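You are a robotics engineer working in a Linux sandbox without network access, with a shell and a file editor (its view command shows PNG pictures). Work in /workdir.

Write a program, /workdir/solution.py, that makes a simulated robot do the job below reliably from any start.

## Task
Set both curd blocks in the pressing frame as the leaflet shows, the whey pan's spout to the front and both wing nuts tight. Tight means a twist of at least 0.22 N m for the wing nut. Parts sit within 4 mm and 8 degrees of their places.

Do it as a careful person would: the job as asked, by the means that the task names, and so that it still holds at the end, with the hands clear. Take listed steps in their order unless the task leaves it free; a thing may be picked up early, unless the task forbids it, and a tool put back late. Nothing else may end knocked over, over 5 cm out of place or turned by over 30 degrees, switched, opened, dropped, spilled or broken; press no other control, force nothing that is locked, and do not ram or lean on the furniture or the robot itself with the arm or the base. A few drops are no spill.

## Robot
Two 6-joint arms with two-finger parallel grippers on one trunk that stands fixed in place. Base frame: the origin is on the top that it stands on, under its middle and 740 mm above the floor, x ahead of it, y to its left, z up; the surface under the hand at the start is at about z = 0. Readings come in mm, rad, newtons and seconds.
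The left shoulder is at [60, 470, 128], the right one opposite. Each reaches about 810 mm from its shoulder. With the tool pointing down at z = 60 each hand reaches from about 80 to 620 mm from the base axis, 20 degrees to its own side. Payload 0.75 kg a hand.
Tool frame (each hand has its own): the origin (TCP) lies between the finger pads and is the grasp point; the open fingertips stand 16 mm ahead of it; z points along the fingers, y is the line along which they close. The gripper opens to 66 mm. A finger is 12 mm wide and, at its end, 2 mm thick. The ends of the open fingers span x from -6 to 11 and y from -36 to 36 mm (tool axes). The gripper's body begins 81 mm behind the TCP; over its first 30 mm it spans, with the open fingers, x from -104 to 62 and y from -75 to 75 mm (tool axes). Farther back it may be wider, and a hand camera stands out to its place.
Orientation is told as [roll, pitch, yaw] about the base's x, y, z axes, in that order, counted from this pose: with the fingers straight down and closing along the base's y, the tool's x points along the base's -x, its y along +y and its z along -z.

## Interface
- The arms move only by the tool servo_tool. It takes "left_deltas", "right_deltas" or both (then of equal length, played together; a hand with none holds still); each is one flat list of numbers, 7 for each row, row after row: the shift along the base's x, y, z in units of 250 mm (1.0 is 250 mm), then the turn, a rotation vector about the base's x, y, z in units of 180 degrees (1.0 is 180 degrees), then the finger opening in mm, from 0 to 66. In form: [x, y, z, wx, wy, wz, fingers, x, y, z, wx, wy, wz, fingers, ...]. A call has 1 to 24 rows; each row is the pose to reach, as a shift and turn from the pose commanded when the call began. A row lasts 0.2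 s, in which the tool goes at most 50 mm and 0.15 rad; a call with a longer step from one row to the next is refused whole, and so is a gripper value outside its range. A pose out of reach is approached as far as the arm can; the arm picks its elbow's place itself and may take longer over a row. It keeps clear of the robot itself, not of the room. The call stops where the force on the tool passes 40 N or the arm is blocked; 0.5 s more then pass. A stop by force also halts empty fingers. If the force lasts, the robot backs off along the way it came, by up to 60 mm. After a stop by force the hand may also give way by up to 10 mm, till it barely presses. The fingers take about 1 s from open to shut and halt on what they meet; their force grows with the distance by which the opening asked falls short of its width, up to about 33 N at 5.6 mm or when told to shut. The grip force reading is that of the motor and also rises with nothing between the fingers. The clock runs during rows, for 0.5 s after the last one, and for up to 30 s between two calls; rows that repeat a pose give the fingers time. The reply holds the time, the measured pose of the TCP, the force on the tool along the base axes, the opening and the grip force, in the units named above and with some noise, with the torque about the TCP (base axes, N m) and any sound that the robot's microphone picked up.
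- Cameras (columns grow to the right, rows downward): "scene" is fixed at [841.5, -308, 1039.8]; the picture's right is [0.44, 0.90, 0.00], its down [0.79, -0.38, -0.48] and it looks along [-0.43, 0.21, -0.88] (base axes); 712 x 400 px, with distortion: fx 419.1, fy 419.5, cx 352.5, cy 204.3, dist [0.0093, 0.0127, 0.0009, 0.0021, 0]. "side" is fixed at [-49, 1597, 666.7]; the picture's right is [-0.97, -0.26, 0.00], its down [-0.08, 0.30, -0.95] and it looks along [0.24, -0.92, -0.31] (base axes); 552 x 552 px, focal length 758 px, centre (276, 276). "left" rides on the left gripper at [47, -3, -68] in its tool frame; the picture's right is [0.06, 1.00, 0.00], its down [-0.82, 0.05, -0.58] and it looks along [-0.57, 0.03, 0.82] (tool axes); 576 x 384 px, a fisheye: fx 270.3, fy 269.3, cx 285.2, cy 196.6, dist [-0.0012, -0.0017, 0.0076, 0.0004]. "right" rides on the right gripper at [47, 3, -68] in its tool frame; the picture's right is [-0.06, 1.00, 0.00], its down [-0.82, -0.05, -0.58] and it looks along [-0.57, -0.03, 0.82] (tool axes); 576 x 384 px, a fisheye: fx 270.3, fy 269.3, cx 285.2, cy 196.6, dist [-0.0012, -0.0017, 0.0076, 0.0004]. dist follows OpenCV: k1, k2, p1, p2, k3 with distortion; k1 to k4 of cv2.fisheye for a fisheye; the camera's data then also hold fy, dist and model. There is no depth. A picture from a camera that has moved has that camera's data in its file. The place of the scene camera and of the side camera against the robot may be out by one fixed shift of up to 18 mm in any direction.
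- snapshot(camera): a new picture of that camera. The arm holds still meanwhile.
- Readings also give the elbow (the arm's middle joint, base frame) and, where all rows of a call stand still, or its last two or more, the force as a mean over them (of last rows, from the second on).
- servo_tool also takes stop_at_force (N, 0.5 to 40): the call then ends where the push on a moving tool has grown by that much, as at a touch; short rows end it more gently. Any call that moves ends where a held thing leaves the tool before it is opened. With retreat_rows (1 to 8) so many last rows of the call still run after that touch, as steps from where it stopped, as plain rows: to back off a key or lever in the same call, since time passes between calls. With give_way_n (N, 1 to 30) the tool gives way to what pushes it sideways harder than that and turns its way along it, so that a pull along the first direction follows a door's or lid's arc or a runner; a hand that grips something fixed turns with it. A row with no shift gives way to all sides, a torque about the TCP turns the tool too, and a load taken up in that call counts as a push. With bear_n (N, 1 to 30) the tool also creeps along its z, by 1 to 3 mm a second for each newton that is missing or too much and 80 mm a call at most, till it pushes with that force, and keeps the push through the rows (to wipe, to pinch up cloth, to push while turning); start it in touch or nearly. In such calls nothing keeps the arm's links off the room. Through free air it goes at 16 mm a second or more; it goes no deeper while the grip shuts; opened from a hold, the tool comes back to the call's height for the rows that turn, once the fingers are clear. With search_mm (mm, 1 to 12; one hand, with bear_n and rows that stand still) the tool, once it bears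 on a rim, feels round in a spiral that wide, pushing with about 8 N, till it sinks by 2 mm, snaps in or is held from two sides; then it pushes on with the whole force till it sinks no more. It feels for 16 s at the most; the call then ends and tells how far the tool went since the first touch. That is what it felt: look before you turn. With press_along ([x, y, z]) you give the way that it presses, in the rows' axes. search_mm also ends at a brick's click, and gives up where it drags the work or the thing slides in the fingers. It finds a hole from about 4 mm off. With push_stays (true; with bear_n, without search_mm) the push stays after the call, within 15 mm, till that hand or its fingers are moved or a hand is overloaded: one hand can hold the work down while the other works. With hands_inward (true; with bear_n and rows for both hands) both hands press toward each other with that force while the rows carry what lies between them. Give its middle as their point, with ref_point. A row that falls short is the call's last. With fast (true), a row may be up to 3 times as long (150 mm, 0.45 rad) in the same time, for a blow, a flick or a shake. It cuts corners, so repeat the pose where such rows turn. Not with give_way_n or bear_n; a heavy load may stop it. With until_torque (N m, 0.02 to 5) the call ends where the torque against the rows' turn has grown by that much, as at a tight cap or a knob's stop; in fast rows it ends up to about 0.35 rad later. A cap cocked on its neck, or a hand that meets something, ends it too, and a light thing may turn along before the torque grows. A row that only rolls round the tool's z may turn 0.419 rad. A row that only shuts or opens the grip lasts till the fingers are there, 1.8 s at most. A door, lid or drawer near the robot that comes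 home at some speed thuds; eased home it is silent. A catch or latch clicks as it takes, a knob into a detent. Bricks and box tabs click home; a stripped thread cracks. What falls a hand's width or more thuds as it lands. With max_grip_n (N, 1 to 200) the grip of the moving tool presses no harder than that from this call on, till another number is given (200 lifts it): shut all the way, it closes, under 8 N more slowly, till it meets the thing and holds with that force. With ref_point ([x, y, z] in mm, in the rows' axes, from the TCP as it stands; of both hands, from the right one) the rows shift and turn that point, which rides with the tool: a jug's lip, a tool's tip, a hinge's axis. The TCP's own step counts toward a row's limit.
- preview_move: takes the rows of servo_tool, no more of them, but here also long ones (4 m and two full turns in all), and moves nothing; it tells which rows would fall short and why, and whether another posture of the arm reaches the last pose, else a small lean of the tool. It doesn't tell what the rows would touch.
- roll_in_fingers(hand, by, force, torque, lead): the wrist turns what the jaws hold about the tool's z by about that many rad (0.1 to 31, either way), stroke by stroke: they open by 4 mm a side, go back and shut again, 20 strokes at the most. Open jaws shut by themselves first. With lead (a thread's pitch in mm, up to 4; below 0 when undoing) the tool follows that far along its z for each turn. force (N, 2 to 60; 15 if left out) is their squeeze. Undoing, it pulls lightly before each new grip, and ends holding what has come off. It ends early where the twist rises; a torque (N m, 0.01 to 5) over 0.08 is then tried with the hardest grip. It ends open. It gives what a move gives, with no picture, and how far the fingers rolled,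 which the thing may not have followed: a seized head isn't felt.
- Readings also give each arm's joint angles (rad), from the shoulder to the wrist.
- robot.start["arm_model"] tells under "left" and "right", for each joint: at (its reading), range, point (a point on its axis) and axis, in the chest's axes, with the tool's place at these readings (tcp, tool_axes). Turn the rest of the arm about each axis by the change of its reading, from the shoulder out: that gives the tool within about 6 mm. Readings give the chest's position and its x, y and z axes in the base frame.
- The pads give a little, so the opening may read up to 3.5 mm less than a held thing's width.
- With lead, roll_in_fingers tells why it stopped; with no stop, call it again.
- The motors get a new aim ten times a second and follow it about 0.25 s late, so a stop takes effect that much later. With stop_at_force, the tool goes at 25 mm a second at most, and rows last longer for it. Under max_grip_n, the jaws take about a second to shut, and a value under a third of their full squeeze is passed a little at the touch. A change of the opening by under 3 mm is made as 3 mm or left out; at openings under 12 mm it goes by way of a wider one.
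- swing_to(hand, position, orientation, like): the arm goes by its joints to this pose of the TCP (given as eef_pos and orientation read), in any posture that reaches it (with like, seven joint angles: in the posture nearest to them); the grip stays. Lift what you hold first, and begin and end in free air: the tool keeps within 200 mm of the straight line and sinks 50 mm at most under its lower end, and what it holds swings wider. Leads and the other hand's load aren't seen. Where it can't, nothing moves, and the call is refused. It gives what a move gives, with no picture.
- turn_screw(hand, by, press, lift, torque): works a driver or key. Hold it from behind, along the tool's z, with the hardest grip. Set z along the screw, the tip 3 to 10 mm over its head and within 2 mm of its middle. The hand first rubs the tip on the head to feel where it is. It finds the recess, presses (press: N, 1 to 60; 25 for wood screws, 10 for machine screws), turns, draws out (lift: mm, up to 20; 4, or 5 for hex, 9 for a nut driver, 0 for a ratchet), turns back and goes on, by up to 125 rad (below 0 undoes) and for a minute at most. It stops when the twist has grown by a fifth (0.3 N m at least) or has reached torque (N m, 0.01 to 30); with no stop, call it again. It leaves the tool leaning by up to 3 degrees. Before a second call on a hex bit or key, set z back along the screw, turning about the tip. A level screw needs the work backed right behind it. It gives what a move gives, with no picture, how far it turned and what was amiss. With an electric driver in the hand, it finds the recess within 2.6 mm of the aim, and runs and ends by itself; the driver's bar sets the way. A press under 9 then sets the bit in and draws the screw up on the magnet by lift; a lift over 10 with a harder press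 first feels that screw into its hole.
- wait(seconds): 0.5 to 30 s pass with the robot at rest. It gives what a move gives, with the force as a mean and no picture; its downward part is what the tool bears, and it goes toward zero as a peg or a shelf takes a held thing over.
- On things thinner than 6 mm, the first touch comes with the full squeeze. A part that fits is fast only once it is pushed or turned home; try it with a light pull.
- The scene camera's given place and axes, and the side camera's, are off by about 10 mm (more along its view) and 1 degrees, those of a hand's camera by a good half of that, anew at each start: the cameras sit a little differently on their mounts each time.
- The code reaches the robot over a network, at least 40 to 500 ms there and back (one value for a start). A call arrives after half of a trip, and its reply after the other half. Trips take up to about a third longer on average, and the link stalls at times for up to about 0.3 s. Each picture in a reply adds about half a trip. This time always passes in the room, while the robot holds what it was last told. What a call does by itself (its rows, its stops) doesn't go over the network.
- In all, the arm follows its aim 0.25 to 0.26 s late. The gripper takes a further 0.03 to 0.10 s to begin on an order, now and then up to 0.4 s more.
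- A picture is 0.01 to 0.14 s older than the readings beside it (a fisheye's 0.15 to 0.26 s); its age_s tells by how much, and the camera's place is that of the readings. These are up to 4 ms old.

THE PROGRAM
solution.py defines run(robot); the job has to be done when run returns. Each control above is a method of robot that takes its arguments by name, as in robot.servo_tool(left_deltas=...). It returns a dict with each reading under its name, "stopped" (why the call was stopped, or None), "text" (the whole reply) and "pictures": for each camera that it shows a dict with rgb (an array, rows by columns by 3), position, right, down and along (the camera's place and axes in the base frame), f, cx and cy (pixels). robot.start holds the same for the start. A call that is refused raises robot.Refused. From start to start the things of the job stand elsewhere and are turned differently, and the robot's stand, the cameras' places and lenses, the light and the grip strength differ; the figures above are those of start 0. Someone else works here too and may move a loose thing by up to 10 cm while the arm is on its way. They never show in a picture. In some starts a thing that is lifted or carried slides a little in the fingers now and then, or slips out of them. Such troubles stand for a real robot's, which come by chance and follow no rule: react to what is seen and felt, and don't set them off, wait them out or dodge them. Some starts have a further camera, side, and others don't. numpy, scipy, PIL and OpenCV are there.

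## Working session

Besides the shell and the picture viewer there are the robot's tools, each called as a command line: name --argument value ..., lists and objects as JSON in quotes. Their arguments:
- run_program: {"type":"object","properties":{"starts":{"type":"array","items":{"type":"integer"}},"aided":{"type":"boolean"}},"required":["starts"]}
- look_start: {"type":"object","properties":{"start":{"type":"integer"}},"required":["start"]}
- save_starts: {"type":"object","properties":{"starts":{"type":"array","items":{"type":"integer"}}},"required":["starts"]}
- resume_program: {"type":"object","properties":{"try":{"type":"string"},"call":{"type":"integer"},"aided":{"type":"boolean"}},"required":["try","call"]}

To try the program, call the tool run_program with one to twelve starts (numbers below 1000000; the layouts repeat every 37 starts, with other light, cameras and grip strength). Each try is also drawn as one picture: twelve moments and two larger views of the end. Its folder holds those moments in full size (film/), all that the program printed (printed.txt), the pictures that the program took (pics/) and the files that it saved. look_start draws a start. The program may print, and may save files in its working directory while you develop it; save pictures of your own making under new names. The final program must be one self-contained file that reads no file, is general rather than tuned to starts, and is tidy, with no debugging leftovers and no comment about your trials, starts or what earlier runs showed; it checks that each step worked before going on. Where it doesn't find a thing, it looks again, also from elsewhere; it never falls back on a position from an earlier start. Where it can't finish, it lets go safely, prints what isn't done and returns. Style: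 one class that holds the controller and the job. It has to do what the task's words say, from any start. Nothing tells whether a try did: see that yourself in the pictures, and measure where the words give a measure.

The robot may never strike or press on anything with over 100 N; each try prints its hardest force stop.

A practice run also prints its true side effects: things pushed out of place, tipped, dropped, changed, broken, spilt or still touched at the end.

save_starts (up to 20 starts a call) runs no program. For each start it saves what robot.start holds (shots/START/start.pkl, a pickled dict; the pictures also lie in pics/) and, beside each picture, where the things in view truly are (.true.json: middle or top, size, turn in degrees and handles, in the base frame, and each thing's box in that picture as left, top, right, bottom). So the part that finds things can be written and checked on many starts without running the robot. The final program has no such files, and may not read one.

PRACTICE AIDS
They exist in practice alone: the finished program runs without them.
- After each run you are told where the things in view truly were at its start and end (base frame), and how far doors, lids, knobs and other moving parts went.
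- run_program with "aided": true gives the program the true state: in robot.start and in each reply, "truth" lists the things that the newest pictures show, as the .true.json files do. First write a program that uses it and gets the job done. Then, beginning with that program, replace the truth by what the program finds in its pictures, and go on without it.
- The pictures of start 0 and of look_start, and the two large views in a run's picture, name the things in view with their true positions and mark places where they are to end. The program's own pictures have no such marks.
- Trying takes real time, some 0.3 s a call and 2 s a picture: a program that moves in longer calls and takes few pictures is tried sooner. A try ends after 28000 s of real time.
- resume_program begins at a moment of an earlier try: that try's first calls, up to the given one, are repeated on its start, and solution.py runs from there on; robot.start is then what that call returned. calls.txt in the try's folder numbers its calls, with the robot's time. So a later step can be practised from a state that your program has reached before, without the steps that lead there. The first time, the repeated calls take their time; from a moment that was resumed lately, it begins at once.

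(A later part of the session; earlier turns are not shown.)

```bash
cd /workdir; ls; ls dev; wc -l dev/*.py; cat dev/common.py dev/base.py dev/geo.py
```

```text
dev
pics
runs
shots
solution.py
start0
tmp
armerr.py
ba.py
base.py
common.py
ex1.py
fing.py
fit0.py
fric.py
geo.py
kin0.py
lay.py
sheet.py
t1.py
t2.py
t3.py
t4.py
t5.py
tile.py
   38 dev/armerr.py
   56 dev/ba.py
   49 dev/base.py
   35 dev/common.py
   39 dev/ex1.py
   53 dev/fing.py
  124 dev/fit0.py
   23 dev/fric.py
   99 dev/geo.py
   17 dev/kin0.py
   24 dev/lay.py
   15 dev/sheet.py
    9 dev/t1.py
    9 dev/t2.py
   10 dev/t3.py
   16 dev/t4.py
   18 dev/t5.py
   12 dev/tile.py
  646 total
import pickle,numpy as np,cv2,json,sys,glob
def load(i): return pickle.load(open(f'/workdir/shots/{i}/start.pkl','rb'))
def truth(i):
    out=[]
    for f in glob.glob(f'/workdir/shots/{i}/pics/*.true.json'):
        for t in json.load(open(f))['things']:
            if not any(o['name']==t['name'] and o.get('centre')==t.get('centre') for o in out): out.append(t)
    return out
np.set_printoptions(precision=3,suppress=True,linewidth=170)
from scipy.spatial.transform import Rotation as Rot
def camR(p):
    R=np.array([p['right'],p['down'],p['along']],float).T
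    u,_,v=np.linalg.svd(R); return u@v
def projc(p,X):
    x,y,z=X[...,0],X[...,1],X[...,2]
    fy=p.get('fy',p['f']); k=p.get('dist',np.zeros(5))
    if p.get('model')=='fisheye':
        r=np.hypot(x,y)+1e-9; t=np.arctan2(r,z); t2=t*t
        s=t*(1+t2*(k[0]+t2*(k[1]+t2*(k[2]+t2*k[3]))))/r
        a,b=x*s,y*s
    else:
        z=np.maximum(z,1e-3);a,b=x/z,y/z; r2=np.minimum(a*a+b*b,4); s=1+r2*(k[0]+r2*(k[1]+r2*k[4]))
        a,b=a*s+2*k[2]*a*b+k[3]*(r2+2*a*a),b*s+k[2]*(r2+2*b*b)+2*k[3]*a*b
    return np.stack([p['f']*a+p['cx'],fy*b+p['cy']],-1)
def proj(p,X): return projc(p,(np.asarray(X,float)-p['position'])@camR(p))
def topdown(p,z=0,res=2.,xr=(-50,800),yr=(-700,700)):
    xs=np.arange(xr[1],xr[0],-res);ys=np.arange(yr[1],yr[0],-res)
    X=np.stack([*np.meshgrid(xs,ys,indexing='ij'),np.full((len(xs),len(ys)),z)],-1)
    uv=proj(p,X).astype(np.float32)
    return cv2.remap(p['rgb'],uv[...,0],uv[...,1],cv2.INTER_LINEAR)
def save(n,im): cv2.imwrite('/workdir/tmp/'+n+'.png',np.ascontiguousarray(im[:,:,::-1]) if im.ndim==3 else im)
def tile(ims,cols):
    ims=list(ims)
    while len(ims)%cols: ims.append(ims[0]*0)
    return np.vstack([np.hstack(ims[r:r+cols]) for r in range(0,len(ims),cols)])
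import numpy as np, cv2, pickle, json, time
from scipy.spatial.transform import Rotation as Rot
np.set_printoptions(precision=3,suppress=True,linewidth=170)
R0=np.diag([-1.,1.,-1.])
def ori2R(o): return Rot.from_euler('xyz',o).as_matrix()@R0
def rz(a): c,s=np.cos(a),np.sin(a); return np.array([[c,-s,0],[s,c,0],[0,0,1.]])
def ry(a): c,s=np.cos(a),np.sin(a); return np.array([[c,0,s],[0,1.,0],[-s,0,c]])
def rx(a): c,s=np.cos(a),np.sin(a); return np.array([[1.,0,0],[0,c,-s],[0,s,c]])
SH={'left':np.array([60.,470,128]),'right':np.array([60.,-470,128])}
def ik(h,p,R):
    w=np.array(p)-199.8*R[:,2]-SH[h]
    phi=np.arctan2(w[1],w[0]); r=np.hypot(w[0],w[1]); L1=np.hypot(59.55,300); L2=300; d=np.hypot(r,w[2]); o=np.arctan2(59.55,300)
    c=(d*d-L1*L1-L2*L2)/(2*L1*L2)
    if abs(c)>1: return None
    e=np.arccos(c); a=np.arctan2(r,w[2])-np.arctan2(L2*np.sin(e),L1+L2*np.cos(e))
    q1=a-o; q3=e+o
    M=(rz(phi)@ry(q1+q3)).T@R
    q5=np.arccos(np.clip(M[2,2],-1,1)); q4=np.arctan2(M[1,2],M[0,2]); q6=np.arctan2(M[2,1],-M[2,0])
    return np.array([phi,q1,q3,q4,q5,q6])
def ok(q): return q is not None and -1.8<q[1]<1.2 and 0.35<q[2]<3.08 and q[4]<2.17 and abs(q[5])<3.0
def azim(h,p): return np.arctan2(p[1]-SH[h][1],p[0]-SH[h][0])
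class B:
    def __init__(s,robot):
        s.r=robot; s.last=robot.start; s.cmd={}; s.g={}; s.log=[]; s.shots=[]
        for h in('left','right'):
            s.cmd[h]=(np.array(s.last[h+'_eef_pos'],float),ori2R(s.last[h+'_orientation'])); s.g[h]=66
    def pose(s,h): return np.array(s.last[h+'_eef_pos'],float),ori2R(s.last[h+'_orientation'])
    def go(s,h,p,R=None,g=None,step=40,hold=0,**kw):
        p0,Rr=s.cmd[h]; p=np.array(p,float); R=Rr if R is None else R
        if not ok(ik(h,p,R)): print('unreachable',p,ik(h,p,R)); return None
        if g is not None: s.g[h]=g
        w=Rot.from_matrix(R@Rr.T).as_rotvec(); d=p-p0
        n=max(1,int(np.ceil(max(np.linalg.norm(d)/step,np.linalg.norm(w)/0.14))))
        if n+hold>24:
            s.go(h,p0+d/2,Rot.from_rotvec(w/2).as_matrix()@Rr,step=step,**kw); return s.go(h,p,R,step=step,hold=hold,**kw)
        rows=[]
        for i in list(range(1,n+1))+[n]*hold: rows+=list(d*i/n/250)+list(w*i/n/np.pi)+[s.g[h]]
        s.last=s.r.servo_tool(**{h+'_deltas':[float(x) for x in rows]},**kw)
        s.cmd[h]=(p,R)
        s.log.append(dict(h=h,cmd=(p,R),rep={k:v for k,v in s.last.items() if k!='pictures'}))
        if s.last['stopped']: print('STOP',s.last['stopped'])
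        extra=[l for l in s.last['text'].split('\n') if not l.startswith(('left_','right_','chest','clock','left joints allow','right joints allow'))]
        if extra: print(extra)
        return s.last
    def snap(s,c,tag=''):
        r=s.r.snapshot(camera=c)
        s.shots.append(dict(cam=c,tag=tag,pic=r['pictures'][c],truth=r.get('truth'),cmd=dict(s.cmd),rep={k:v for k,v in s.last.items() if k!='pictures'}))
        return r
    def save(s): pickle.dump(dict(shots=s.shots,log=s.log),open('data.pkl','wb'))
import numpy as np, cv2
from types import SimpleNamespace as NS
from scipy.spatial import ConvexHull
from scipy.spatial.transform import Rotation as Rot
TABLE,WOOD,STEEL,BLUE,WHITE,RED,BLACK,BRASS=range(8)
def pose(p=(0,0,0),R=None):
    T=np.eye(4);T[:3,3]=p
    if R is not None:T[:3,:3]=R
    return T
def inv(T): return pose(-T[:3,:3].T@T[:3,3],T[:3,:3].T)
def xf(T,X): return X@T[:3,:3].T+T[:3,3]
def rot(w): return Rot.from_rotvec(w).as_matrix()
def twist(v): return pose(v[:3],rot(v[3:]))
def untwist(T): return np.r_[T[:3,3],Rot.from_matrix(T[:3,:3]).as_rotvec()]
def unit(v): return v/(np.linalg.norm(v,axis=-1,keepdims=True)+1e-12)
def hull(pts,mat,edges=True):
    pts=np.array(pts,float);H=ConvexHull(pts)
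    E=[]
    for i,nb in enumerate(H.neighbors):
        for k,j in enumerate(nb):
            if j>i and H.equations[i,:3]@H.equations[j,:3]<0.9999:
                a,b=sorted(np.delete(H.simplices[i],k)); E.append((a,b))
    E=sorted(E)
    return NS(tube=False,mat=mat,planes=np.unique(H.equations.round(6),axis=0),edges=pts[np.array(E)] if edges else [],pts=pts)
def box(x0,x1,y0,y1,z0,z1,mat): return hull([(x,y,z) for x in(x0,x1) for y in(y0,y1) for z in(z0,z1)],mat)
def tube(r,z0,z1,mat,bore=0.,at=(0,0)):
    return NS(tube=True,mat=mat,r=r,bore=bore,z0=z0,z1=z1,at=np.array(at,float),pts=np.array([(at[0]+x,at[1]+y,z) for x in(-r,r) for y in(-r,r) for z in(z0,z1)]))
def span(s,o,d):
    """entry and exit of rays o+t d"""
    if not s.tube:
        den=d@s.planes[:,:3].T; num=-(s.planes[:,:3]@o+s.planes[:,3])
        den=np.where(np.abs(den)<1e-9,1e-9,den);t=num/den
        return np.where(den<0,t,-1e9).max(1),np.where(den>0,t,1e9).min(1)
    dz=np.where(np.abs(d[:,2])<1e-9,1e-9,d[:,2]);ta,tb=(s.z0-o[2])/dz,(s.z1-o[2])/dz
    a,b=circ(s.r,o[:2]-s.at,d)
    return np.maximum(a,np.minimum(ta,tb)),np.minimum(b,np.maximum(ta,tb))
def circ(r,o,d):
    A=d[:,0]**2+d[:,1]**2+1e-12;B=d[:,:2]@o;D=B*B-A*(o@o-r*r);q=np.sqrt(np.maximum(D,0))
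    return np.where(D>0,(-B-q)/A,1e9),np.where(D>0,(-B+q)/A,-1e9)
def cast(o,d,things):
    with np.errstate(all='ignore'): depth=np.where(d[:,2]<-1e-6,-o[2]/d[:,2],1e6)
    mat=np.zeros(len(d),int);who=np.full(len(d),-1)
    for k,(solids,T) in enumerate(things):
        oo=xf(inv(T),o);dd=d@T[:3,:3]
        for s in solids:
            c=s.pts.mean(0)-oo;rad=np.linalg.norm(s.pts-s.pts.mean(0),axis=1).max()
            idx=np.nonzero((dd@c)>np.sqrt(max(c@c-rad*rad,0))-(1e9 if c@c<rad*rad else 0))[0]
            if not len(idx): continue
            a,b=span(s,oo,dd[idx])
            if s.tube and s.bore:
                c0,c1=circ(s.bore,oo[:2]-s.at,dd[idx]);a=np.where((a>=c0)&(a<=c1),c1,a)
            hit=(a<b)&(a>0)&(a<depth[idx]);i=idx[hit]
            depth[i]=a[hit];mat[i]=s.mat;who[i]=k
    return depth,mat,who
def contour(solids,eye,step):
    P=[];D=[];S=[]
    def line(a,b,k):
        n=max(1,int(round(np.linalg.norm(b-a)/step-0.01)));f=(np.arange(n)+.5)[:,None]/n
        P.append(a+(b-a)*f);D.append(np.tile(unit(b-a),(n,1)));S.append(np.full(n,k))
    for k,s in enumerate(solids):
        if not s.tube:
            for a,b in s.edges: line(a,b,k)
            continue
        for r in([s.r,s.bore] if s.bore else [s.r]):
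            n=max(8,int(2*np.pi*r/step));a=np.arange(n)*2*np.pi/n
            for z in(s.z0,s.z1):
                P.append(np.c_[s.at[0]+r*np.cos(a),s.at[1]+r*np.sin(a),np.full(n,z)]);D.append(np.c_[-np.sin(a),np.cos(a),0*a]);S.append(np.full(n,k))
        e=eye[:2]-s.at;dist=np.linalg.norm(e)
        if dist>s.r*1.05:
            for sg in(-1,1):
                a=np.arctan2(e[1],e[0])+sg*np.arccos(s.r/dist);c=s.at+s.r*np.array([np.cos(a),np.sin(a)])
                line(np.r_[c,s.z0],np.r_[c,s.z1],k)
    return np.vstack(P),np.vstack(D),np.concatenate(S)
def projc(p,X):
    x,y,z=X[...,0],X[...,1],X[...,2]
    fy=p.get('fy',p['f']); k=p.get('dist',np.zeros(5))
    if p.get('model')=='fisheye':
        r=np.hypot(x,y)+1e-9; t=np.arctan2(r,z); t2=np.minimum(t*t,2.)
        s=t*(1+t2*(k[0]+t2*(k[1]+t2*(k[2]+t2*k[3]))))/r
        a,b=x*s,y*s
    else:
        z=np.maximum(z,1e-3);a,b=x/z,y/z; r2=np.minimum(a*a+b*b,4); s=1+r2*(k[0]+r2*(k[1]+r2*k[4]))
        a,b=a*s+2*k[2]*a*b+k[3]*(r2+2*a*a),b*s+k[2]*(r2+2*b*b)+2*k[3]*a*b
    return np.stack([p['f']*a+p['cx'],fy*b+p['cy']],-1)
def rays(p,uv):
    uv=np.asarray(uv,float);f=np.array([p['f'],p.get('fy',p['f'])]);m=(uv-[p['cx'],p['cy']])/f
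    for _ in range(4):
        r=np.linalg.norm(m,axis=-1,keepdims=True)+1e-9
        d=np.concatenate([m*np.sin(r)/r,np.cos(r)],-1) if p.get('model')=='fisheye' else unit(np.concatenate([m,1+0*r],-1))
        m=m+(uv-projc(p,d))/f
    return d
def camT(p):
    R=np.array([p['right'],p['down'],p['along']],float).T
    u,_,v=np.linalg.svd(R); return pose(p['position'],u@v)
def rz(a): c,s=np.cos(a),np.sin(a); return np.array([[c,-s,0],[s,c,0],[0,0,1.]])
def ry(a): c,s=np.cos(a),np.sin(a); return np.array([[c,0,s],[0,1.,0],[-s,0,c]])
def rx(a): c,s=np.cos(a),np.sin(a); return np.array([[1.,0,0],[0,c,-s],[0,s,c]])
R0=np.diag([-1.,1.,-1.])
def ori2R(o): return Rot.from_euler('xyz',o).as_matrix()@R0
```

```bash
cd /workdir; cat dev/fit0.py dev/ex1.py dev/armerr.py
```

```text
from common import *
from geo import *
from scipy.ndimage import map_coordinates
DIM=dict(bx=60,by=135,bz=20,post_y=110,post_r=8,post_z=128,stud_r=5,stud_z=160,p1x=45,p1y=62,p2x=22,p2y=93,pin_r=3,pin_z=29,
 px=41,py=89,pz=18,pw=1.5,pf=1.5,sy=11,sx=75,sz=10,
 gy=48,gr=37,gi=31,gz=8,gbx=12,tx=15,ty=5,tz=30,
 mr=29.5,mi=26.5,mz=66,mf=3,cr=24.5,cz=46,fr=25,fz=10,sr=10,fsz=36,spr=14,spi=11,spz=40,pr=17,pz0=8,pz1=18,psr=10,
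 rx=18,ry=128,rz=18,rh=6,rhy=110,nr=10,ni=5,nz=12,wt=2.5,
 fa=-6,fb=6,ft=2,fz0=16,fc=-13,fd=13,fy=25,fy2=25,fi=0)
def shapes(D):
    d=NS(**D);S={}
    S['frame']=[box(-d.bx,d.bx,-d.by,d.by,0,d.bz,WOOD)]+[t for s in(-1,1) for t in(tube(d.post_r,d.bz,d.post_z,STEEL,at=(0,s*d.post_y)),tube(d.stud_r,d.post_z,d.stud_z,STEEL,at=(0,s*d.post_y)))]+[tube(d.pin_r,d.bz,d.pin_z,STEEL,at=(a*x,b*y)) for x,y in((d.p1x,d.p1y),(d.p2x,d.p2y)) for a in(-1,1) for b in(-1,1)]
    w=d.pw
    S['pan']=[box(-d.px+w,d.px-w,-d.py+w,d.py-w,0,d.pf,STEEL),box(d.px-w,d.px,-d.py,d.py,0,d.pz,STEEL)]+[b for s in(-1,1) for b in(box(-d.px+w,d.px-w,s*(d.py-w),s*d.py,0,d.pz,STEEL),box(-d.px,-d.px+w,s*(d.sy-w),s*d.py,0,d.pz,STEEL),box(-d.sx,-d.px,s*(d.sy-w),s*d.sy,0,d.sz,STEEL))]+[box(-d.sx,-d.px+w,-d.sy+w,d.sy-w,0,d.pf,STEEL)]
    S['guide']=[tube(d.gr,0,d.gz,BLUE,d.gi,(0,s*d.gy)) for s in(-1,1)]+[box(-d.gbx,d.gbx,-16,16,0,d.gz,BLUE),box(-d.tx,d.tx,-d.ty,d.ty,d.gz,d.tz,BLUE)]
    S['mould']=[tube(d.mr,0,d.mz,WHITE,d.mi),tube(d.mi,0,d.mf,WHITE)]
    S['curd']=[tube(d.cr,0,d.cz,WHITE)]
    S['follower']=[tube(d.fr,0,d.fz,BLUE),tube(d.sr,d.fz,d.fsz,BLUE)]
    S['spring']=[tube(d.spr,0,d.spz,RED,d.spi)]
    S['pad']=[tube(d.pr,d.pz0,d.pz1,BLACK),tube(d.psr,0,d.pz0,BLACK)]
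    S['bar']=[box(-d.rx,d.rx,-d.ry,d.ry,0,d.rz,WOOD)]+[tube(d.rh,d.rz,d.rz+.1,BLACK,at=(0,s*d.rhy)) for s in(-1,1)]
    S['nut']=[tube(d.nr,0,d.nz,BRASS,d.ni)]+[hull([(x,s*y,z) for x in(-d.wt,d.wt) for y,z in((9,3),(20,8),(25,18),(23,25),(16,24),(9,12))],BRASS) for s in(-1,1)]
    return S
def fingers(D,g):
    d=NS(**D)
    return [hull([(x,s*(g/2+y),z) for x,y,z in((d.fa,0,d.fz0),(d.fb,0,d.fz0),(d.fa,d.ft,d.fz0),(d.fb,d.ft,d.fz0),(d.fc,d.fi,-30),(d.fd,d.fi,-30),(d.fc,d.fy2,-30),(d.fd,d.fy,-30))],BLACK) for s in(-1,1)]
KIND={'whey pan':'pan','mould guide':'guide','baby mould':'mould','curd block':'curd','mould follower':'follower','press spring':'spring','spring pad':'pad','pressing bar':'bar','wing nut':'nut'}
def true_things(tr):
    out=[]
    for t in tr:
        if t['name'] not in KIND: continue
        k=KIND[t['name']];R=rz(np.radians(t['yaw']+90));p=np.array([*t['centre'][:2],t['foot_top_z'][0]])
        if k=='pan':p=p+R@[17,0,0]
        out.append([k,pose(p,R)])
    return out
PROTO=[(TABLE,[0,0,0],[.35,.04,.05]),(WOOD,[.15,.34,-.2],[.3,.08,.15]),(STEEL,[-.15,.15,.14],[.35,.04,.06]),(BLUE,[-.3,-.4,.68],[.35,.25,.2]),(WHITE,[.35,.15,.1],[.15,.04,.08]),(RED,[-.5,1.3,0],[.4,.35,.25]),(BLACK,[-1.3,.15,.15],[.35,.12,.12]),(BRASS,[-.7,.42,-1.3],[.5,.15,.4])]
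def feat(rgb):
    im=cv2.GaussianBlur(rgb.astype(np.float32),(0,0),0.6);L=np.log(im+4)
    F=np.dstack([L.mean(2),L[...,0]-L[...,1],L[...,2]-L[...,1]])
    m=(F[...,1]<-0.04)&(F[...,2]<-0.04)&(F[...,1]>-.4)&(F[...,2]>-.5)&(im[...,1]>70)
    return F-np.median(F[m],0)
def classify(F,proto=None):
    P=np.zeros(F.shape[:2]+(8,),np.float32)
    for m,mu,sd in proto or PROTO:
        P[...,m]+=(1+(((F-np.float32(mu))/np.float32(sd))**2).sum(2)/5)**-4/np.prod(sd)
    return P/(P.sum(2,keepdims=True)+0.01)
def samp(im,uv):
    sh=uv.shape[:-1];uv=uv.reshape(-1,2).astype(np.float32);n=len(uv);pad=-n%256
    uv=np.vstack([uv,np.zeros((pad,2),np.float32)]).reshape(-1,256,2)
    ch=im.shape[2] if im.ndim==3 else 1
    if ch>4: o=np.dstack([cv2.remap(np.ascontiguousarray(im[...,k:k+4]),uv,None,cv2.INTER_LINEAR,borderMode=cv2.BORDER_REPLICATE) for k in range(0,ch,4)])
    else: o=cv2.remap(im,uv,None,cv2.INTER_LINEAR,borderMode=cv2.BORDER_REPLICATE)
    return o.reshape(-1,ch)[:n].reshape(*sh,ch)
def darkmask(rgb,F):
    m=((F[...,0]<-0.55)&(np.abs(F[...,1]-.15)<.3)&(np.abs(F[...,2]-.15)<.3)).astype(np.uint8)
    m=cv2.morphologyEx(m,cv2.MORPH_OPEN,np.ones((3,3)))
    n,lab,st,_=cv2.connectedComponentsWithStats(m);out=np.zeros_like(m)
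    for i in range(1,n):
        if st[i,4]>2500:
            out[lab==i]=1
    for side in(slice(0,288),slice(288,576)):
        o=out[:,side];o[120:]=np.maximum.accumulate(o[120:],0)
    yy,xx=np.mgrid[:384,:576];out[np.hypot(xx-287.5,yy-191.5)>283]=1
    return cv2.dilate(out,np.ones((7,7)))
def prep(pic):
    F=feat(pic['rgb']);return NS(pic=pic,T=camT(pic),F=F,P=classify(F),im=pic['rgb'].astype(np.float32),mask=darkmask(pic['rgb'],F))
def samples(sh,world,k,px=4.):
    solids,T=world[k];eye=xf(inv(T),sh.T[:3,3]);step=max(np.linalg.norm(eye),60)*px/sh.pic['f']
    step=1.3**round(np.log(step)/np.log(1.3))
    X,D,S=contour(solids,eye,step);M=inv(sh.T)@T;Xc=xf(M,X);uv=projc(sh.pic,Xc);t=projc(sh.pic,xf(M,X+.2*D))-uv
    n=unit(t)[:,::-1]*[1,-1];H,W=sh.im.shape[:2]
    ok=(uv[:,0]>3)&(uv[:,0]<W-4)&(uv[:,1]>3)&(uv[:,1]<H-4)&(Xc[:,2]>5)
    idx=np.nonzero(ok)[0];idx=idx[sh.mask[uv[idx,1].astype(int),uv[idx,0].astype(int)]==0]
    if not len(idx): return None
    q=uv[idx,None]+n[idx,None]*np.array([-2.5,-.7,0,.7,2.5])[:,None]
    dd=rays(sh.pic,q).reshape(-1,3)@sh.T[:3,:3].T
    dep,mat,who=[a.reshape(-1,5) for a in cast(sh.T[:3,3],dd,world)]
    dist=np.linalg.norm(Xc[idx],axis=1)
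    vis=(dep[:,2]>dist-.3)&(mat[:,0]==mat[:,1])&(mat[:,3]==mat[:,4])&((who[:,1]==k)|(who[:,3]==k))
    bend=np.abs(dep[:,1]+dep[:,3]-2*dist)>0.35*dist*.7/sh.pic['f']
    vis&=bend|(mat[:,1]!=mat[:,3])
    i=idx[vis]
    return NS(i=i,X=X[i],uv=uv[i],n=n[i],a=mat[vis,1],b=mat[vis,3],step=step,S=S[i],k=k)
def search(sh,s,reach,creases=False):
    off=np.arange(-reach-4,reach+4.01,.5);q=s.uv[:,None]+s.n[:,None]*off[:,None];N=len(q);r=np.arange(N)
    P=samp(sh.P,q);C=samp(sh.im,q);d=P[r,:,s.a]-P[r,:,s.b]
    cs=np.cumsum(d,1);j=np.arange(8,len(off)-8)
    sc=((cs[:,j-1]-cs[:,j-7])-(cs[:,j+6]-cs[:,j]))/12
    G=np.zeros_like(C);G[:,1:-1]=C[:,2:]-C[:,:-2];g=np.linalg.norm(G,axis=2)
    same=s.a==s.b
    sc[same]=np.minimum(g[same][:,j]/25,.9)*(creases)
    best=np.argmax(sc*np.exp(-.5*(off[j]/(1.5*reach))**2),1);score=sc[r,best];jb=j[best]
    dirn=unit(C[r,jb+4]-C[r,jb-4]);gp=(G*dirn[:,None]).sum(2)
    w=jb[:,None]+np.arange(-3,4);jp=w[r,np.argmax(gp[r[:,None],w],1)]
    w=jp[:,None]+np.arange(-3,4);gg=np.maximum(gp[r[:,None],w]-.5*gp[r,jp][:,None],0)+1e-6
    s.d=(gg*off[w]).sum(1)/gg.sum(1);s.w=np.where(score>.2,np.minimum(score*1.5,1),0)*np.where(same,.5,1);s.m=s.uv+s.n*s.d[:,None]
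    return s
def shift(sh,ss,reach=36):
    uv=np.vstack([s.uv for s in ss]);n=np.vstack([s.n for s in ss]);a=np.concatenate([s.a for s in ss]);b=np.concatenate([s.b for s in ss])
    g=np.arange(-reach,reach+1,2);G=np.stack(np.meshgrid(g,g),-1).reshape(-1,2);sc=0
    P=cv2.GaussianBlur(sh.P,(0,0),1.5)*(1-sh.mask[...,None]);H,W=P.shape[:2]
    for sg in(-1,1):
        q=np.round((uv+sg*3*n)[:,None]+G).astype(int);x=np.clip(q[...,0],0,W-1);y=np.clip(q[...,1],0,H-1)
        sc=sc-sg*(P[y,x,a[:,None]]-P[y,x,b[:,None]]).sum(0)
    return G[np.argmax(sc)]
def fitcam(sh,world,coarse=True,creases=False,sig=(8,8,8,.07,.07,.07)):
    T0=sh.T.copy()
    for it,reach in enumerate(([0,10,8,6] if coarse else [])+[4,3,2,2]):
        ss=[s for k in range(len(world)) if (s:=samples(sh,world,k)) and len(s.i)]
        if reach==0:
            d=shift(sh,ss);sh.T=sh.T@twist(np.array([0,0,0,d[1]/270,-d[0]/270,0]));continue
        for s in ss: search(sh,s,reach,creases and reach<=2)
        X=np.vstack([xf(world[s.k][1],s.X) for s in ss]);m=np.vstack([s.m for s in ss]);n=np.vstack([s.n for s in ss]);w=np.concatenate([s.w for s in ss])
        f=lambda T:((projc(sh.pic,xf(inv(T),X))-m)*n).sum(1)
        for _ in range(3):
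            r=f(sh.T);J=np.array([(f(sh.T@twist(e*1e-4))-r)/1e-4 for e in np.eye(6)]).T
            W=w/(1+(r/(.25*reach))**2)**1.5;Pm=np.diag(1/np.array(sig)**2)
            dx=-np.linalg.solve(J.T@(J*W[:,None])+Pm,J.T@(W*r)+Pm@untwist(inv(T0)@sh.T));sh.T=sh.T@twist(dx)
    sh.ss=ss;sh.rms=np.sqrt((W*r*r).sum()/W.sum());sh.inl=(W.sum(),len(W))
def draw(sh,ss,sc=2):
    im=cv2.resize(sh.pic['rgb'],None,fx=sc,fy=sc,interpolation=cv2.INTER_CUBIC)
    for s in ss:
        for u,w,d in zip(s.uv,s.w,s.d): cv2.circle(im,tuple(int(x) for x in((u+.5)*sc-.5)*8),7,(0,255,0) if w>0 and abs(d)<.8 else (255,0,255) if w>0 else (255,0,0),-1,cv2.LINE_AA,3)
    return im
PLAY=np.array([3.,16.,5.5,2.5,2.5,2.5])*1e-3
SAG=np.array([0,-13,-7,0,0,0])*1e-3
def pose(p,R):
    T=np.eye(4);T[:3,:3]=R;T[:3,3]=p;return T
def fk(h,q):
    T=pose(SH[h],rz(q[0])@ry(q[1]))@pose([59.55,0,300],ry(q[2]))@pose([0,0,300],rz(q[3])@ry(q[4])@rz(q[5]))
    return T@pose([0,0,199.8],np.eye(3))
class M:
    def __init__(s,r,h):
        s.r=r;s.h=h;s.take(r.start);s.c=s.q+SAG;s.log=[]
    def take(s,rep): s.rep=rep;s.q=ik(s.h,np.array(rep[s.h+'_eef_pos']),ori2R(rep[s.h+'_orientation']))
    def go(s,qt,hold=1,pre=True):
        d=qt-s.q;play=s.c-s.q-SAG;new=np.where(np.abs(d)>8e-4,np.sign(d)*PLAY*.9,play*.5)
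        n=int(np.ceil(max(np.linalg.norm(fk(s.h,qt)[:3,3]-fk(s.h,s.q)[:3,3])/25,np.abs(d).max()/.06,1)))
        cs=[s.q+SAG+new+d*k/n for k in ([0] if pre else [])+list(range(1,n+1))+[n]*hold]
        T0=fk(s.h,s.c);rows=[]
        for c in cs[:24]:
            T=fk(s.h,c);rows+=list((T-T0)[:3,3]/250)+list(Rot.from_matrix(T[:3,:3]@T0[:3,:3].T).as_rotvec()/np.pi)+[66]
        q0=s.q;c0=s.c
        s.take(s.r.servo_tool(**{s.h+'_deltas':[float(x) for x in rows]}))
        s.log.append((q0,c0,c,s.q,qt))
        s.c=s.q+SAG+np.clip(c-s.q-SAG,-PLAY,PLAY)
        return (fk(s.h,s.q)-fk(s.h,qt))[:3,3],(s.q-qt)*1000
def run(robot):
    rng=np.random.default_rng(0);L={}
    for h,sg in(('right',1),('left',-1)):
        m=M(robot,h);home=ik(h,[300,-sg*400,300],R0);m.go(home)
        for base in([330,-sg*200,200],[360,-sg*20,200]):
            R=rz(azim(h,base))@ry(-.3)@R0
            for k in range(8):
                p=np.array(base)+rng.normal(size=3)*[3,3,3]+[0,0,30*(k%2)*(k>3)]
                qt=ik(h,p,R);out=''
                for it in range(3):
                    e,eq=m.go(qt);out+=' %s'%np.round(e,1)
                    if it==0: out+=' %s |'%np.round(eq).astype(int)
                q=m.q;m.take(robot.wait(seconds=2));out+=' drift %s'%np.round((fk(h,m.q)-fk(h,q))[:3,3],1)
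                if h=='right':print(out)
        m.go(home);L[h]=m.log
    pickle.dump(L,open('data.pkl','wb'))
from ba import *
from scipy.optimize import least_squares
SH={'left':np.array([60.,470,128]),'right':np.array([60.,-470,128])}
def joints(h,rep):
    q=np.array(rep[h+'_joint angles'])[[0,1,3,4,5,6]]
    return q*([-1,1,1,-1,1,-1] if h=='left' else 1)
def chain(h,q):
    T=pose(SH[h],rz(q[0]));Ts=[T]
    T=T@pose(R=ry(q[1]));Ts.append(T)
    T=T@pose([59.55,0,300],ry(q[2]));Ts.append(T)
    T=T@pose([0,0,200],rz(q[3]));Ts.append(T)
    T=T@pose([0,0,100],ry(q[4]));Ts.append(T)
    T=T@pose([0,0,104.8],rz(q[5]));Ts.append(T)
    Ts.append(T@pose([0,0,95]));return Ts
def fk(h,q): return chain(h,q)[-1]
def mount(h):
    s=1 if h=='right' else -1
    return pose([47,3*s,-68],Rot.from_matrix(np.array([[-.06*s,-.817,-.574],[.998,-.049*s,-.034*s],[0,-.574,.819]])).as_matrix())
def grav(h,q):
    Ts=chain(h,q);ms=[(1,[20,0,210],.79),(2,[0,0,105],.32),(3,[0,0,51],.41),(4,[0,0,46],.11),(5,[-25,0,-5],.6)]
    out=[]
    for j in range(6):
        ax=Ts[j][:3,[2,1,1,2,1,2][j]];t=0
        for k,c,m in ms:
            if k>=j: t+=np.cross(xf(Ts[k],np.array(c,float))-Ts[j][:3,3],[0,0,-9.8*m])@ax/1000
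        out.append(t)
    return np.array(out)
if __name__=='__main__':
  sets=allsets();D=undump(sets)
  for st in sets:
    for h in('right','left'):
        L=[sh for sh in st.shots if sh.rec['cam']==h]
        Q=[joints(h,sh.rec['rep']) for sh in L];G=[grav(h,q) for q in Q]
        print(h,'given mount',np.array([untwist(inv(fk(h,q)@mount(h))@camT(sh.pic)) for q,sh in zip(Q,L)]).std(0))
        for nm,useg in(('offs',0),('offs+flex',1)):
            def res(x): return np.concatenate([untwist(inv(fk(h,q+x[:6]+useg*g*x[12:18])@mount(h)@twist(x[6:12]))@sh.T)/[1,1,1,.004,.004,.004] for q,g,sh in zip(Q,G,L)]+[x/np.r_[[.05]*6,5,5,5,.01,.01,.01,[.05]*6]])
            o=least_squares(res,np.zeros(18),loss='cauchy',x_scale='jac');r=res(o.x)[:-18].reshape(-1,6)*[1,1,1,.23,.23,.23]
            print(nm,np.degrees(o.x[:6]),o.x[6:9],np.degrees(o.x[9:12]),np.degrees(o.x[12:]),'mad',np.median(np.abs(r),0))
```

View /workdir/start0/pics/000_scene.png

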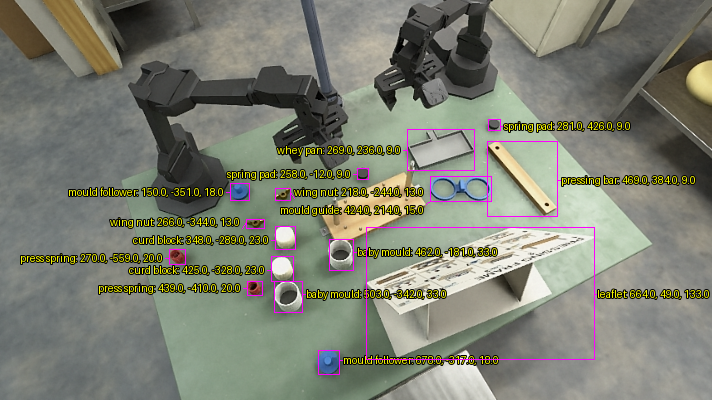

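```bash
cd /workdir; ls tmp runs runs/007_start4 | head -100; cat dev/fing.py | head -60; cat dev/ba.py
```

```text
runs:
002_start1
004_start0
005_start0
006_start0
007_start0
007_start4
008_start5

runs/007_start4:
calls.txt
data.pkl
film
film.png
pics
printed.txt
solution.py

tmp:
a.png
b.png
ba.pkl
lay0.png
lay20.png
mounts.pkl
sheet0.png
sheet18.png
sheet27.png
sheet36.png
sheet9.png
from armerr import *
import scipy.sparse as sp
recs=[]
for i in range(37):
    s=load(i)
    for h in('left','right'): recs.append(((i,h),s['pictures'][h],s[h+'_grip_width']))
for i in (0,4):
    for s in pickle.load(open(f'/workdir/runs/007_start{i}/data.pkl','rb'))['shots']:
        if s['tag']=='finger': recs.append(((i,s['cam']),s['pic'],s['rep'][s['cam']+'_grip_width']))
keys=sorted({r[0] for r in recs});M={k:np.zeros(6) for k in keys}
# tip far, tip near, inner far base, outer near tip, outer near base
g0=dict(xa=-6.,xb=6.,za=16.,zb=16.,ya=0.,yb=0.,xc=-13.,yc=0.,xd=13.,yd=27.,ye=2.)
names=list(g0);g=np.array([g0[k] for k in names])
def pts(g,w):
    d=NS(**dict(zip(names,g)));P=[];D=[]
    for s in(-1,1):
        A=np.array([d.xa,d.ya,d.za]);B=np.array([d.xb,d.yb,d.zb]);C=np.array([d.xc,d.yc,-30]);E=np.array([d.xb,d.ye,d.zb]);F=np.array([d.xd,d.yd,-30])
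        for a,b,f,sg in((A,B,np.linspace(.15,.85,8),1),(A,C,np.linspace(.06,1.,25),-1),(E,F,np.linspace(.06,.7,20),1)):
            P.append((a+(b-a)*f[:,None]+[0,w/2,0])*[1,s,1]);D.append(np.tile(unit(b-a)*[1,s,1]*s*sg,(len(f),1)))
    return np.vstack(P),np.vstack(D)
def pr(key,pic,w,g,m):
    P,D=pts(g,w);T=inv(mount(key[1])@twist(m));uv=projc(pic,xf(T,P));t=unit(projc(pic,xf(T,P+.2*D))-uv);return uv,t[:,::-1]*[1,-1]
ims=[np.log(cv2.GaussianBlur(r[1]['rgb'].astype(np.float32),(0,0),.6).mean(2)+10) for r in recs]
lin=[r[1]['rgb'].astype(np.float32).mean(2) for r in recs]
for it,reach in enumerate([45,30,20,12,8,5,3,2,2,2]):
    n=len(g)+6*len(keys);H=np.zeros((n,n));b=np.zeros(n);tot=[0,0];dbg=[]
    for (key,pic,w),L,li in zip(recs,ims,lin):
        uv,nn=pr(key,pic,w,g,M[key]);off=np.arange(-reach-3,reach+3.1,.5);q=uv[:,None]+nn[:,None]*off[:,None]
        I=samp(L,q)[...,0];j=np.arange(6,len(off)-6);sc=np.minimum(I[:,j+5]-I[:,j-5],1)*(I[:,j-5]<np.log(95))*np.exp(-.5*(off[j]/reach/1.5)**2)
        jb=j[sc.argmax(1)];r_=np.arange(len(uv));I=samp(li,q)[...,0];G=np.gradient(I,axis=1);ww=jb[:,None]+np.arange(-3,4);jp=ww[r_,G[r_[:,None],ww].argmax(1)];ww=jp[:,None]+np.arange(-3,4)
        gg=np.maximum(G[r_[:,None],ww]-.5*G[r_,jp][:,None],0)+1e-6;m=uv+nn*((gg*off[ww]).sum(1)/gg.sum(1))[:,None]
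        wt=(sc.max(1)>.4)*(uv[:,1]<375)*1.
        if w<30: wt[8:33]=0;wt[61:86]=0
        if w<50: wt[45:53]=0;wt[98:]=0
        if w<5: wt[:8]=0;wt[53:61]=0
        f=lambda g,mm:((pr(key,pic,w,g,mm)[0]-m)*nn).sum(1)
        r=f(g,M[key]);J=np.array([(f(g+e*1e-4,M[key])-r)/1e-4 for e in np.eye(len(g))]+[(f(g,M[key]+e*1e-5)-r)/1e-5 for e in np.eye(6)]).T
        W=wt/(1+(r/(.4*reach))**2)**1.5*(1 if reach<6 else .05);c=np.r_[np.arange(len(g)),len(g)+6*keys.index(key)+np.arange(6)]
        H[np.ix_(c,c)]+=J.T@(J*W[:,None]);b[c]+=J.T@(W*r);tot[0]+=(W*r*r).sum();tot[1]+=W.sum();dbg.append((uv,W))
    p=np.r_[1/np.array([2,2,1,1,.3,.3,4,1,5,5,1])**2,np.tile(1/np.array([4,4,4,.005,.005,.005])**2,len(keys))]
    x=np.r_[g-np.array([g0[k] for k in names]),np.concatenate([M[k] for k in keys])]
    dx=-np.linalg.solve(H+np.diag(p),b+p*x);g=g+dx[:len(g)]
    for i,k in enumerate(keys): M[k]=M[k]+dx[len(g)+6*i:][:6]
    print(reach,np.sqrt(tot[0]/tot[1]),tot[1],g)
A=np.array([M[k] for k in keys]);print(A.mean(0),A.std(0),np.abs(A).max(0));print(names)
for k in keys:
    if k[0] in(0,4): print(k,M[k][:3],np.degrees(M[k][3:]))
out=[]
for i in(0,1,8,9,21,30,76,77,80):
    im=recs[i][1]['rgb'].copy()
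    for u,w in zip(*dbg[i]): cv2.circle(im,tuple(int(x*8) for x in u),6,(0,255,0) if w>.5 else (255,0,0),-1,cv2.LINE_AA,3)
    out.append(im)
save('a',tile(out,3));pickle.dump(M,open('/workdir/tmp/mounts.pkl','wb'))
from fit0 import *
import scipy.sparse as sp, scipy.sparse.linalg as spl
def bundle(sets,D,free,reach,creases=False,iters=2,fixed=()):
    """sets: list of NS(shots,things,prior). Updates poses and dims."""
    for _ in range(iters):
        S=shapes(D);Sp={}
        for f in free: Sp[f]=shapes({**D,f:D[f]+1e-4})
        own={f:[k for k in S if any(not np.allclose(a.pts,b.pts,atol=1e-7,rtol=0) or (a.tube and a.bore!=b.bore) for a,b in zip(S[k],Sp[f][k]))] for f in free}
        n=len(free);col={}
        for si,st in enumerate(sets):
            for k in range(len(st.things)): col[si,'t',k]=n;n+=3
            for k in range(len(st.shots)): col[si,'c',k]=n;n+=6
        H=np.zeros((n,n));g=np.zeros(n);tot=[0,0]
        for si,st in enumerate(sets):
            world=[(S[k],T) for k,T in st.things]
            for ci,sh in enumerate(st.shots):
                sh.ss=[s for k in range(len(world)) if (s:=samples(sh,world,k)) and len(s.i)]
                for s in sh.ss:
                    search(sh,s,reach,creases);kind,T=st.things[s.k]
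                    f=lambda C,T,X:((projc(sh.pic,xf(inv(C)@T,X))-s.m)*s.n).sum(1)
                    r=f(sh.T,T,s.X);cols=[];J=[]
                    for j,e in enumerate(np.eye(6)): J.append((f(sh.T@twist(e*1e-4),T,s.X)-r)/1e-4);cols.append(col[si,'c',ci]+j)
                    for j,e in enumerate(np.eye(6)[[0,1,5]]): J.append((f(sh.T,T@twist(e*1e-4),s.X)-r)/1e-4*(j<2 or kind in('frame','pan','guide','bar','nut')));cols.append(col[si,'t',s.k]+j)
                    eye=xf(inv(T),sh.T[:3,3]);X0=contour(S[kind],eye,s.step)[0]
                    for j,fn in enumerate(free):
                        if kind in own[fn]:
                            X=contour(Sp[fn][kind],eye,s.step)[0]
                            if len(X)==len(X0) and np.abs(X-X0).max()<.01: J.append((f(sh.T,T,X[s.i])-r)/1e-4);cols.append(j)
                    J=np.array(J).T;W=s.w/(1+(r/(.3*reach))**2)**1.5*.3
                    H[np.ix_(cols,cols)]+=J.T@(J*W[:,None]);g[cols]+=J.T@(W*r);tot[0]+=(W*r*r).sum();tot[1]+=W.sum()
                c=col[si,'c',ci];p=1/np.array([15,15,15,.1,.1,.1])**2;H[c:c+6,c:c+6]+=np.diag(p);g[c:c+6]+=p*untwist(inv(camT(sh.pic))@sh.T)
            for k,(kind,T) in enumerate(st.things):
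                c=col[si,'t',k];p=1/np.array([.3,.3,.006])**2*(1e-4 if kind=='frame' else 1);H[c:c+3,c:c+3]+=np.diag(p);g[c:c+3]+=p*untwist(inv(st.prior[k])@T)[[0,1,5]]
        H[range(len(free)),range(len(free))]+=.3
        dx=-np.linalg.solve(H,g)
        for j,f in enumerate(free): D[f]=D[f]+dx[j]
        for si,st in enumerate(sets):
            for k in range(len(st.things)): c=col[si,'t',k];st.things[k][1]=st.things[k][1]@twist(np.array([dx[c],dx[c+1],0,0,0,dx[c+2]]))
            for k,sh in enumerate(st.shots): c=col[si,'c',k];sh.T=sh.T@twist(dx[c:c+6])
        print('rms',np.sqrt(tot[0]/tot[1]),tot[1])
    sd=np.sqrt(np.diag(np.linalg.inv(H)))
    print(' '.join(f'{f}={D[f]:.2f}({sd[j]:.2f})' for j,f in enumerate(free)))
def mkset(start,runs,frame):
    th=true_things(truth(start))+[['frame',pose(frame)]];shots=[]
    for r in runs:
        for s in pickle.load(open(f'/workdir/runs/{r}/data.pkl','rb'))['shots']:
            sh=prep(s['pic']);sh.rec=s;shots.append(sh)
    return NS(things=th,prior=[T.copy() for _,T in th],shots=shots)
def dump(sets,D): pickle.dump((D,[(st.things,[sh.T for sh in st.shots]) for st in sets]),open('/workdir/tmp/ba.pkl','wb'))
def undump(sets):
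    D,x=pickle.load(open('/workdir/tmp/ba.pkl','rb'))
    for st,(th,Ts) in zip(sets,x):
        st.things=th
        for sh,T in zip(st.shots,Ts): sh.T=T
    return D
def allsets(): return [mkset(0,['007_start0','006_start0'],[369,-33,0]),mkset(4,['007_start4'],[360,57,0])]
```

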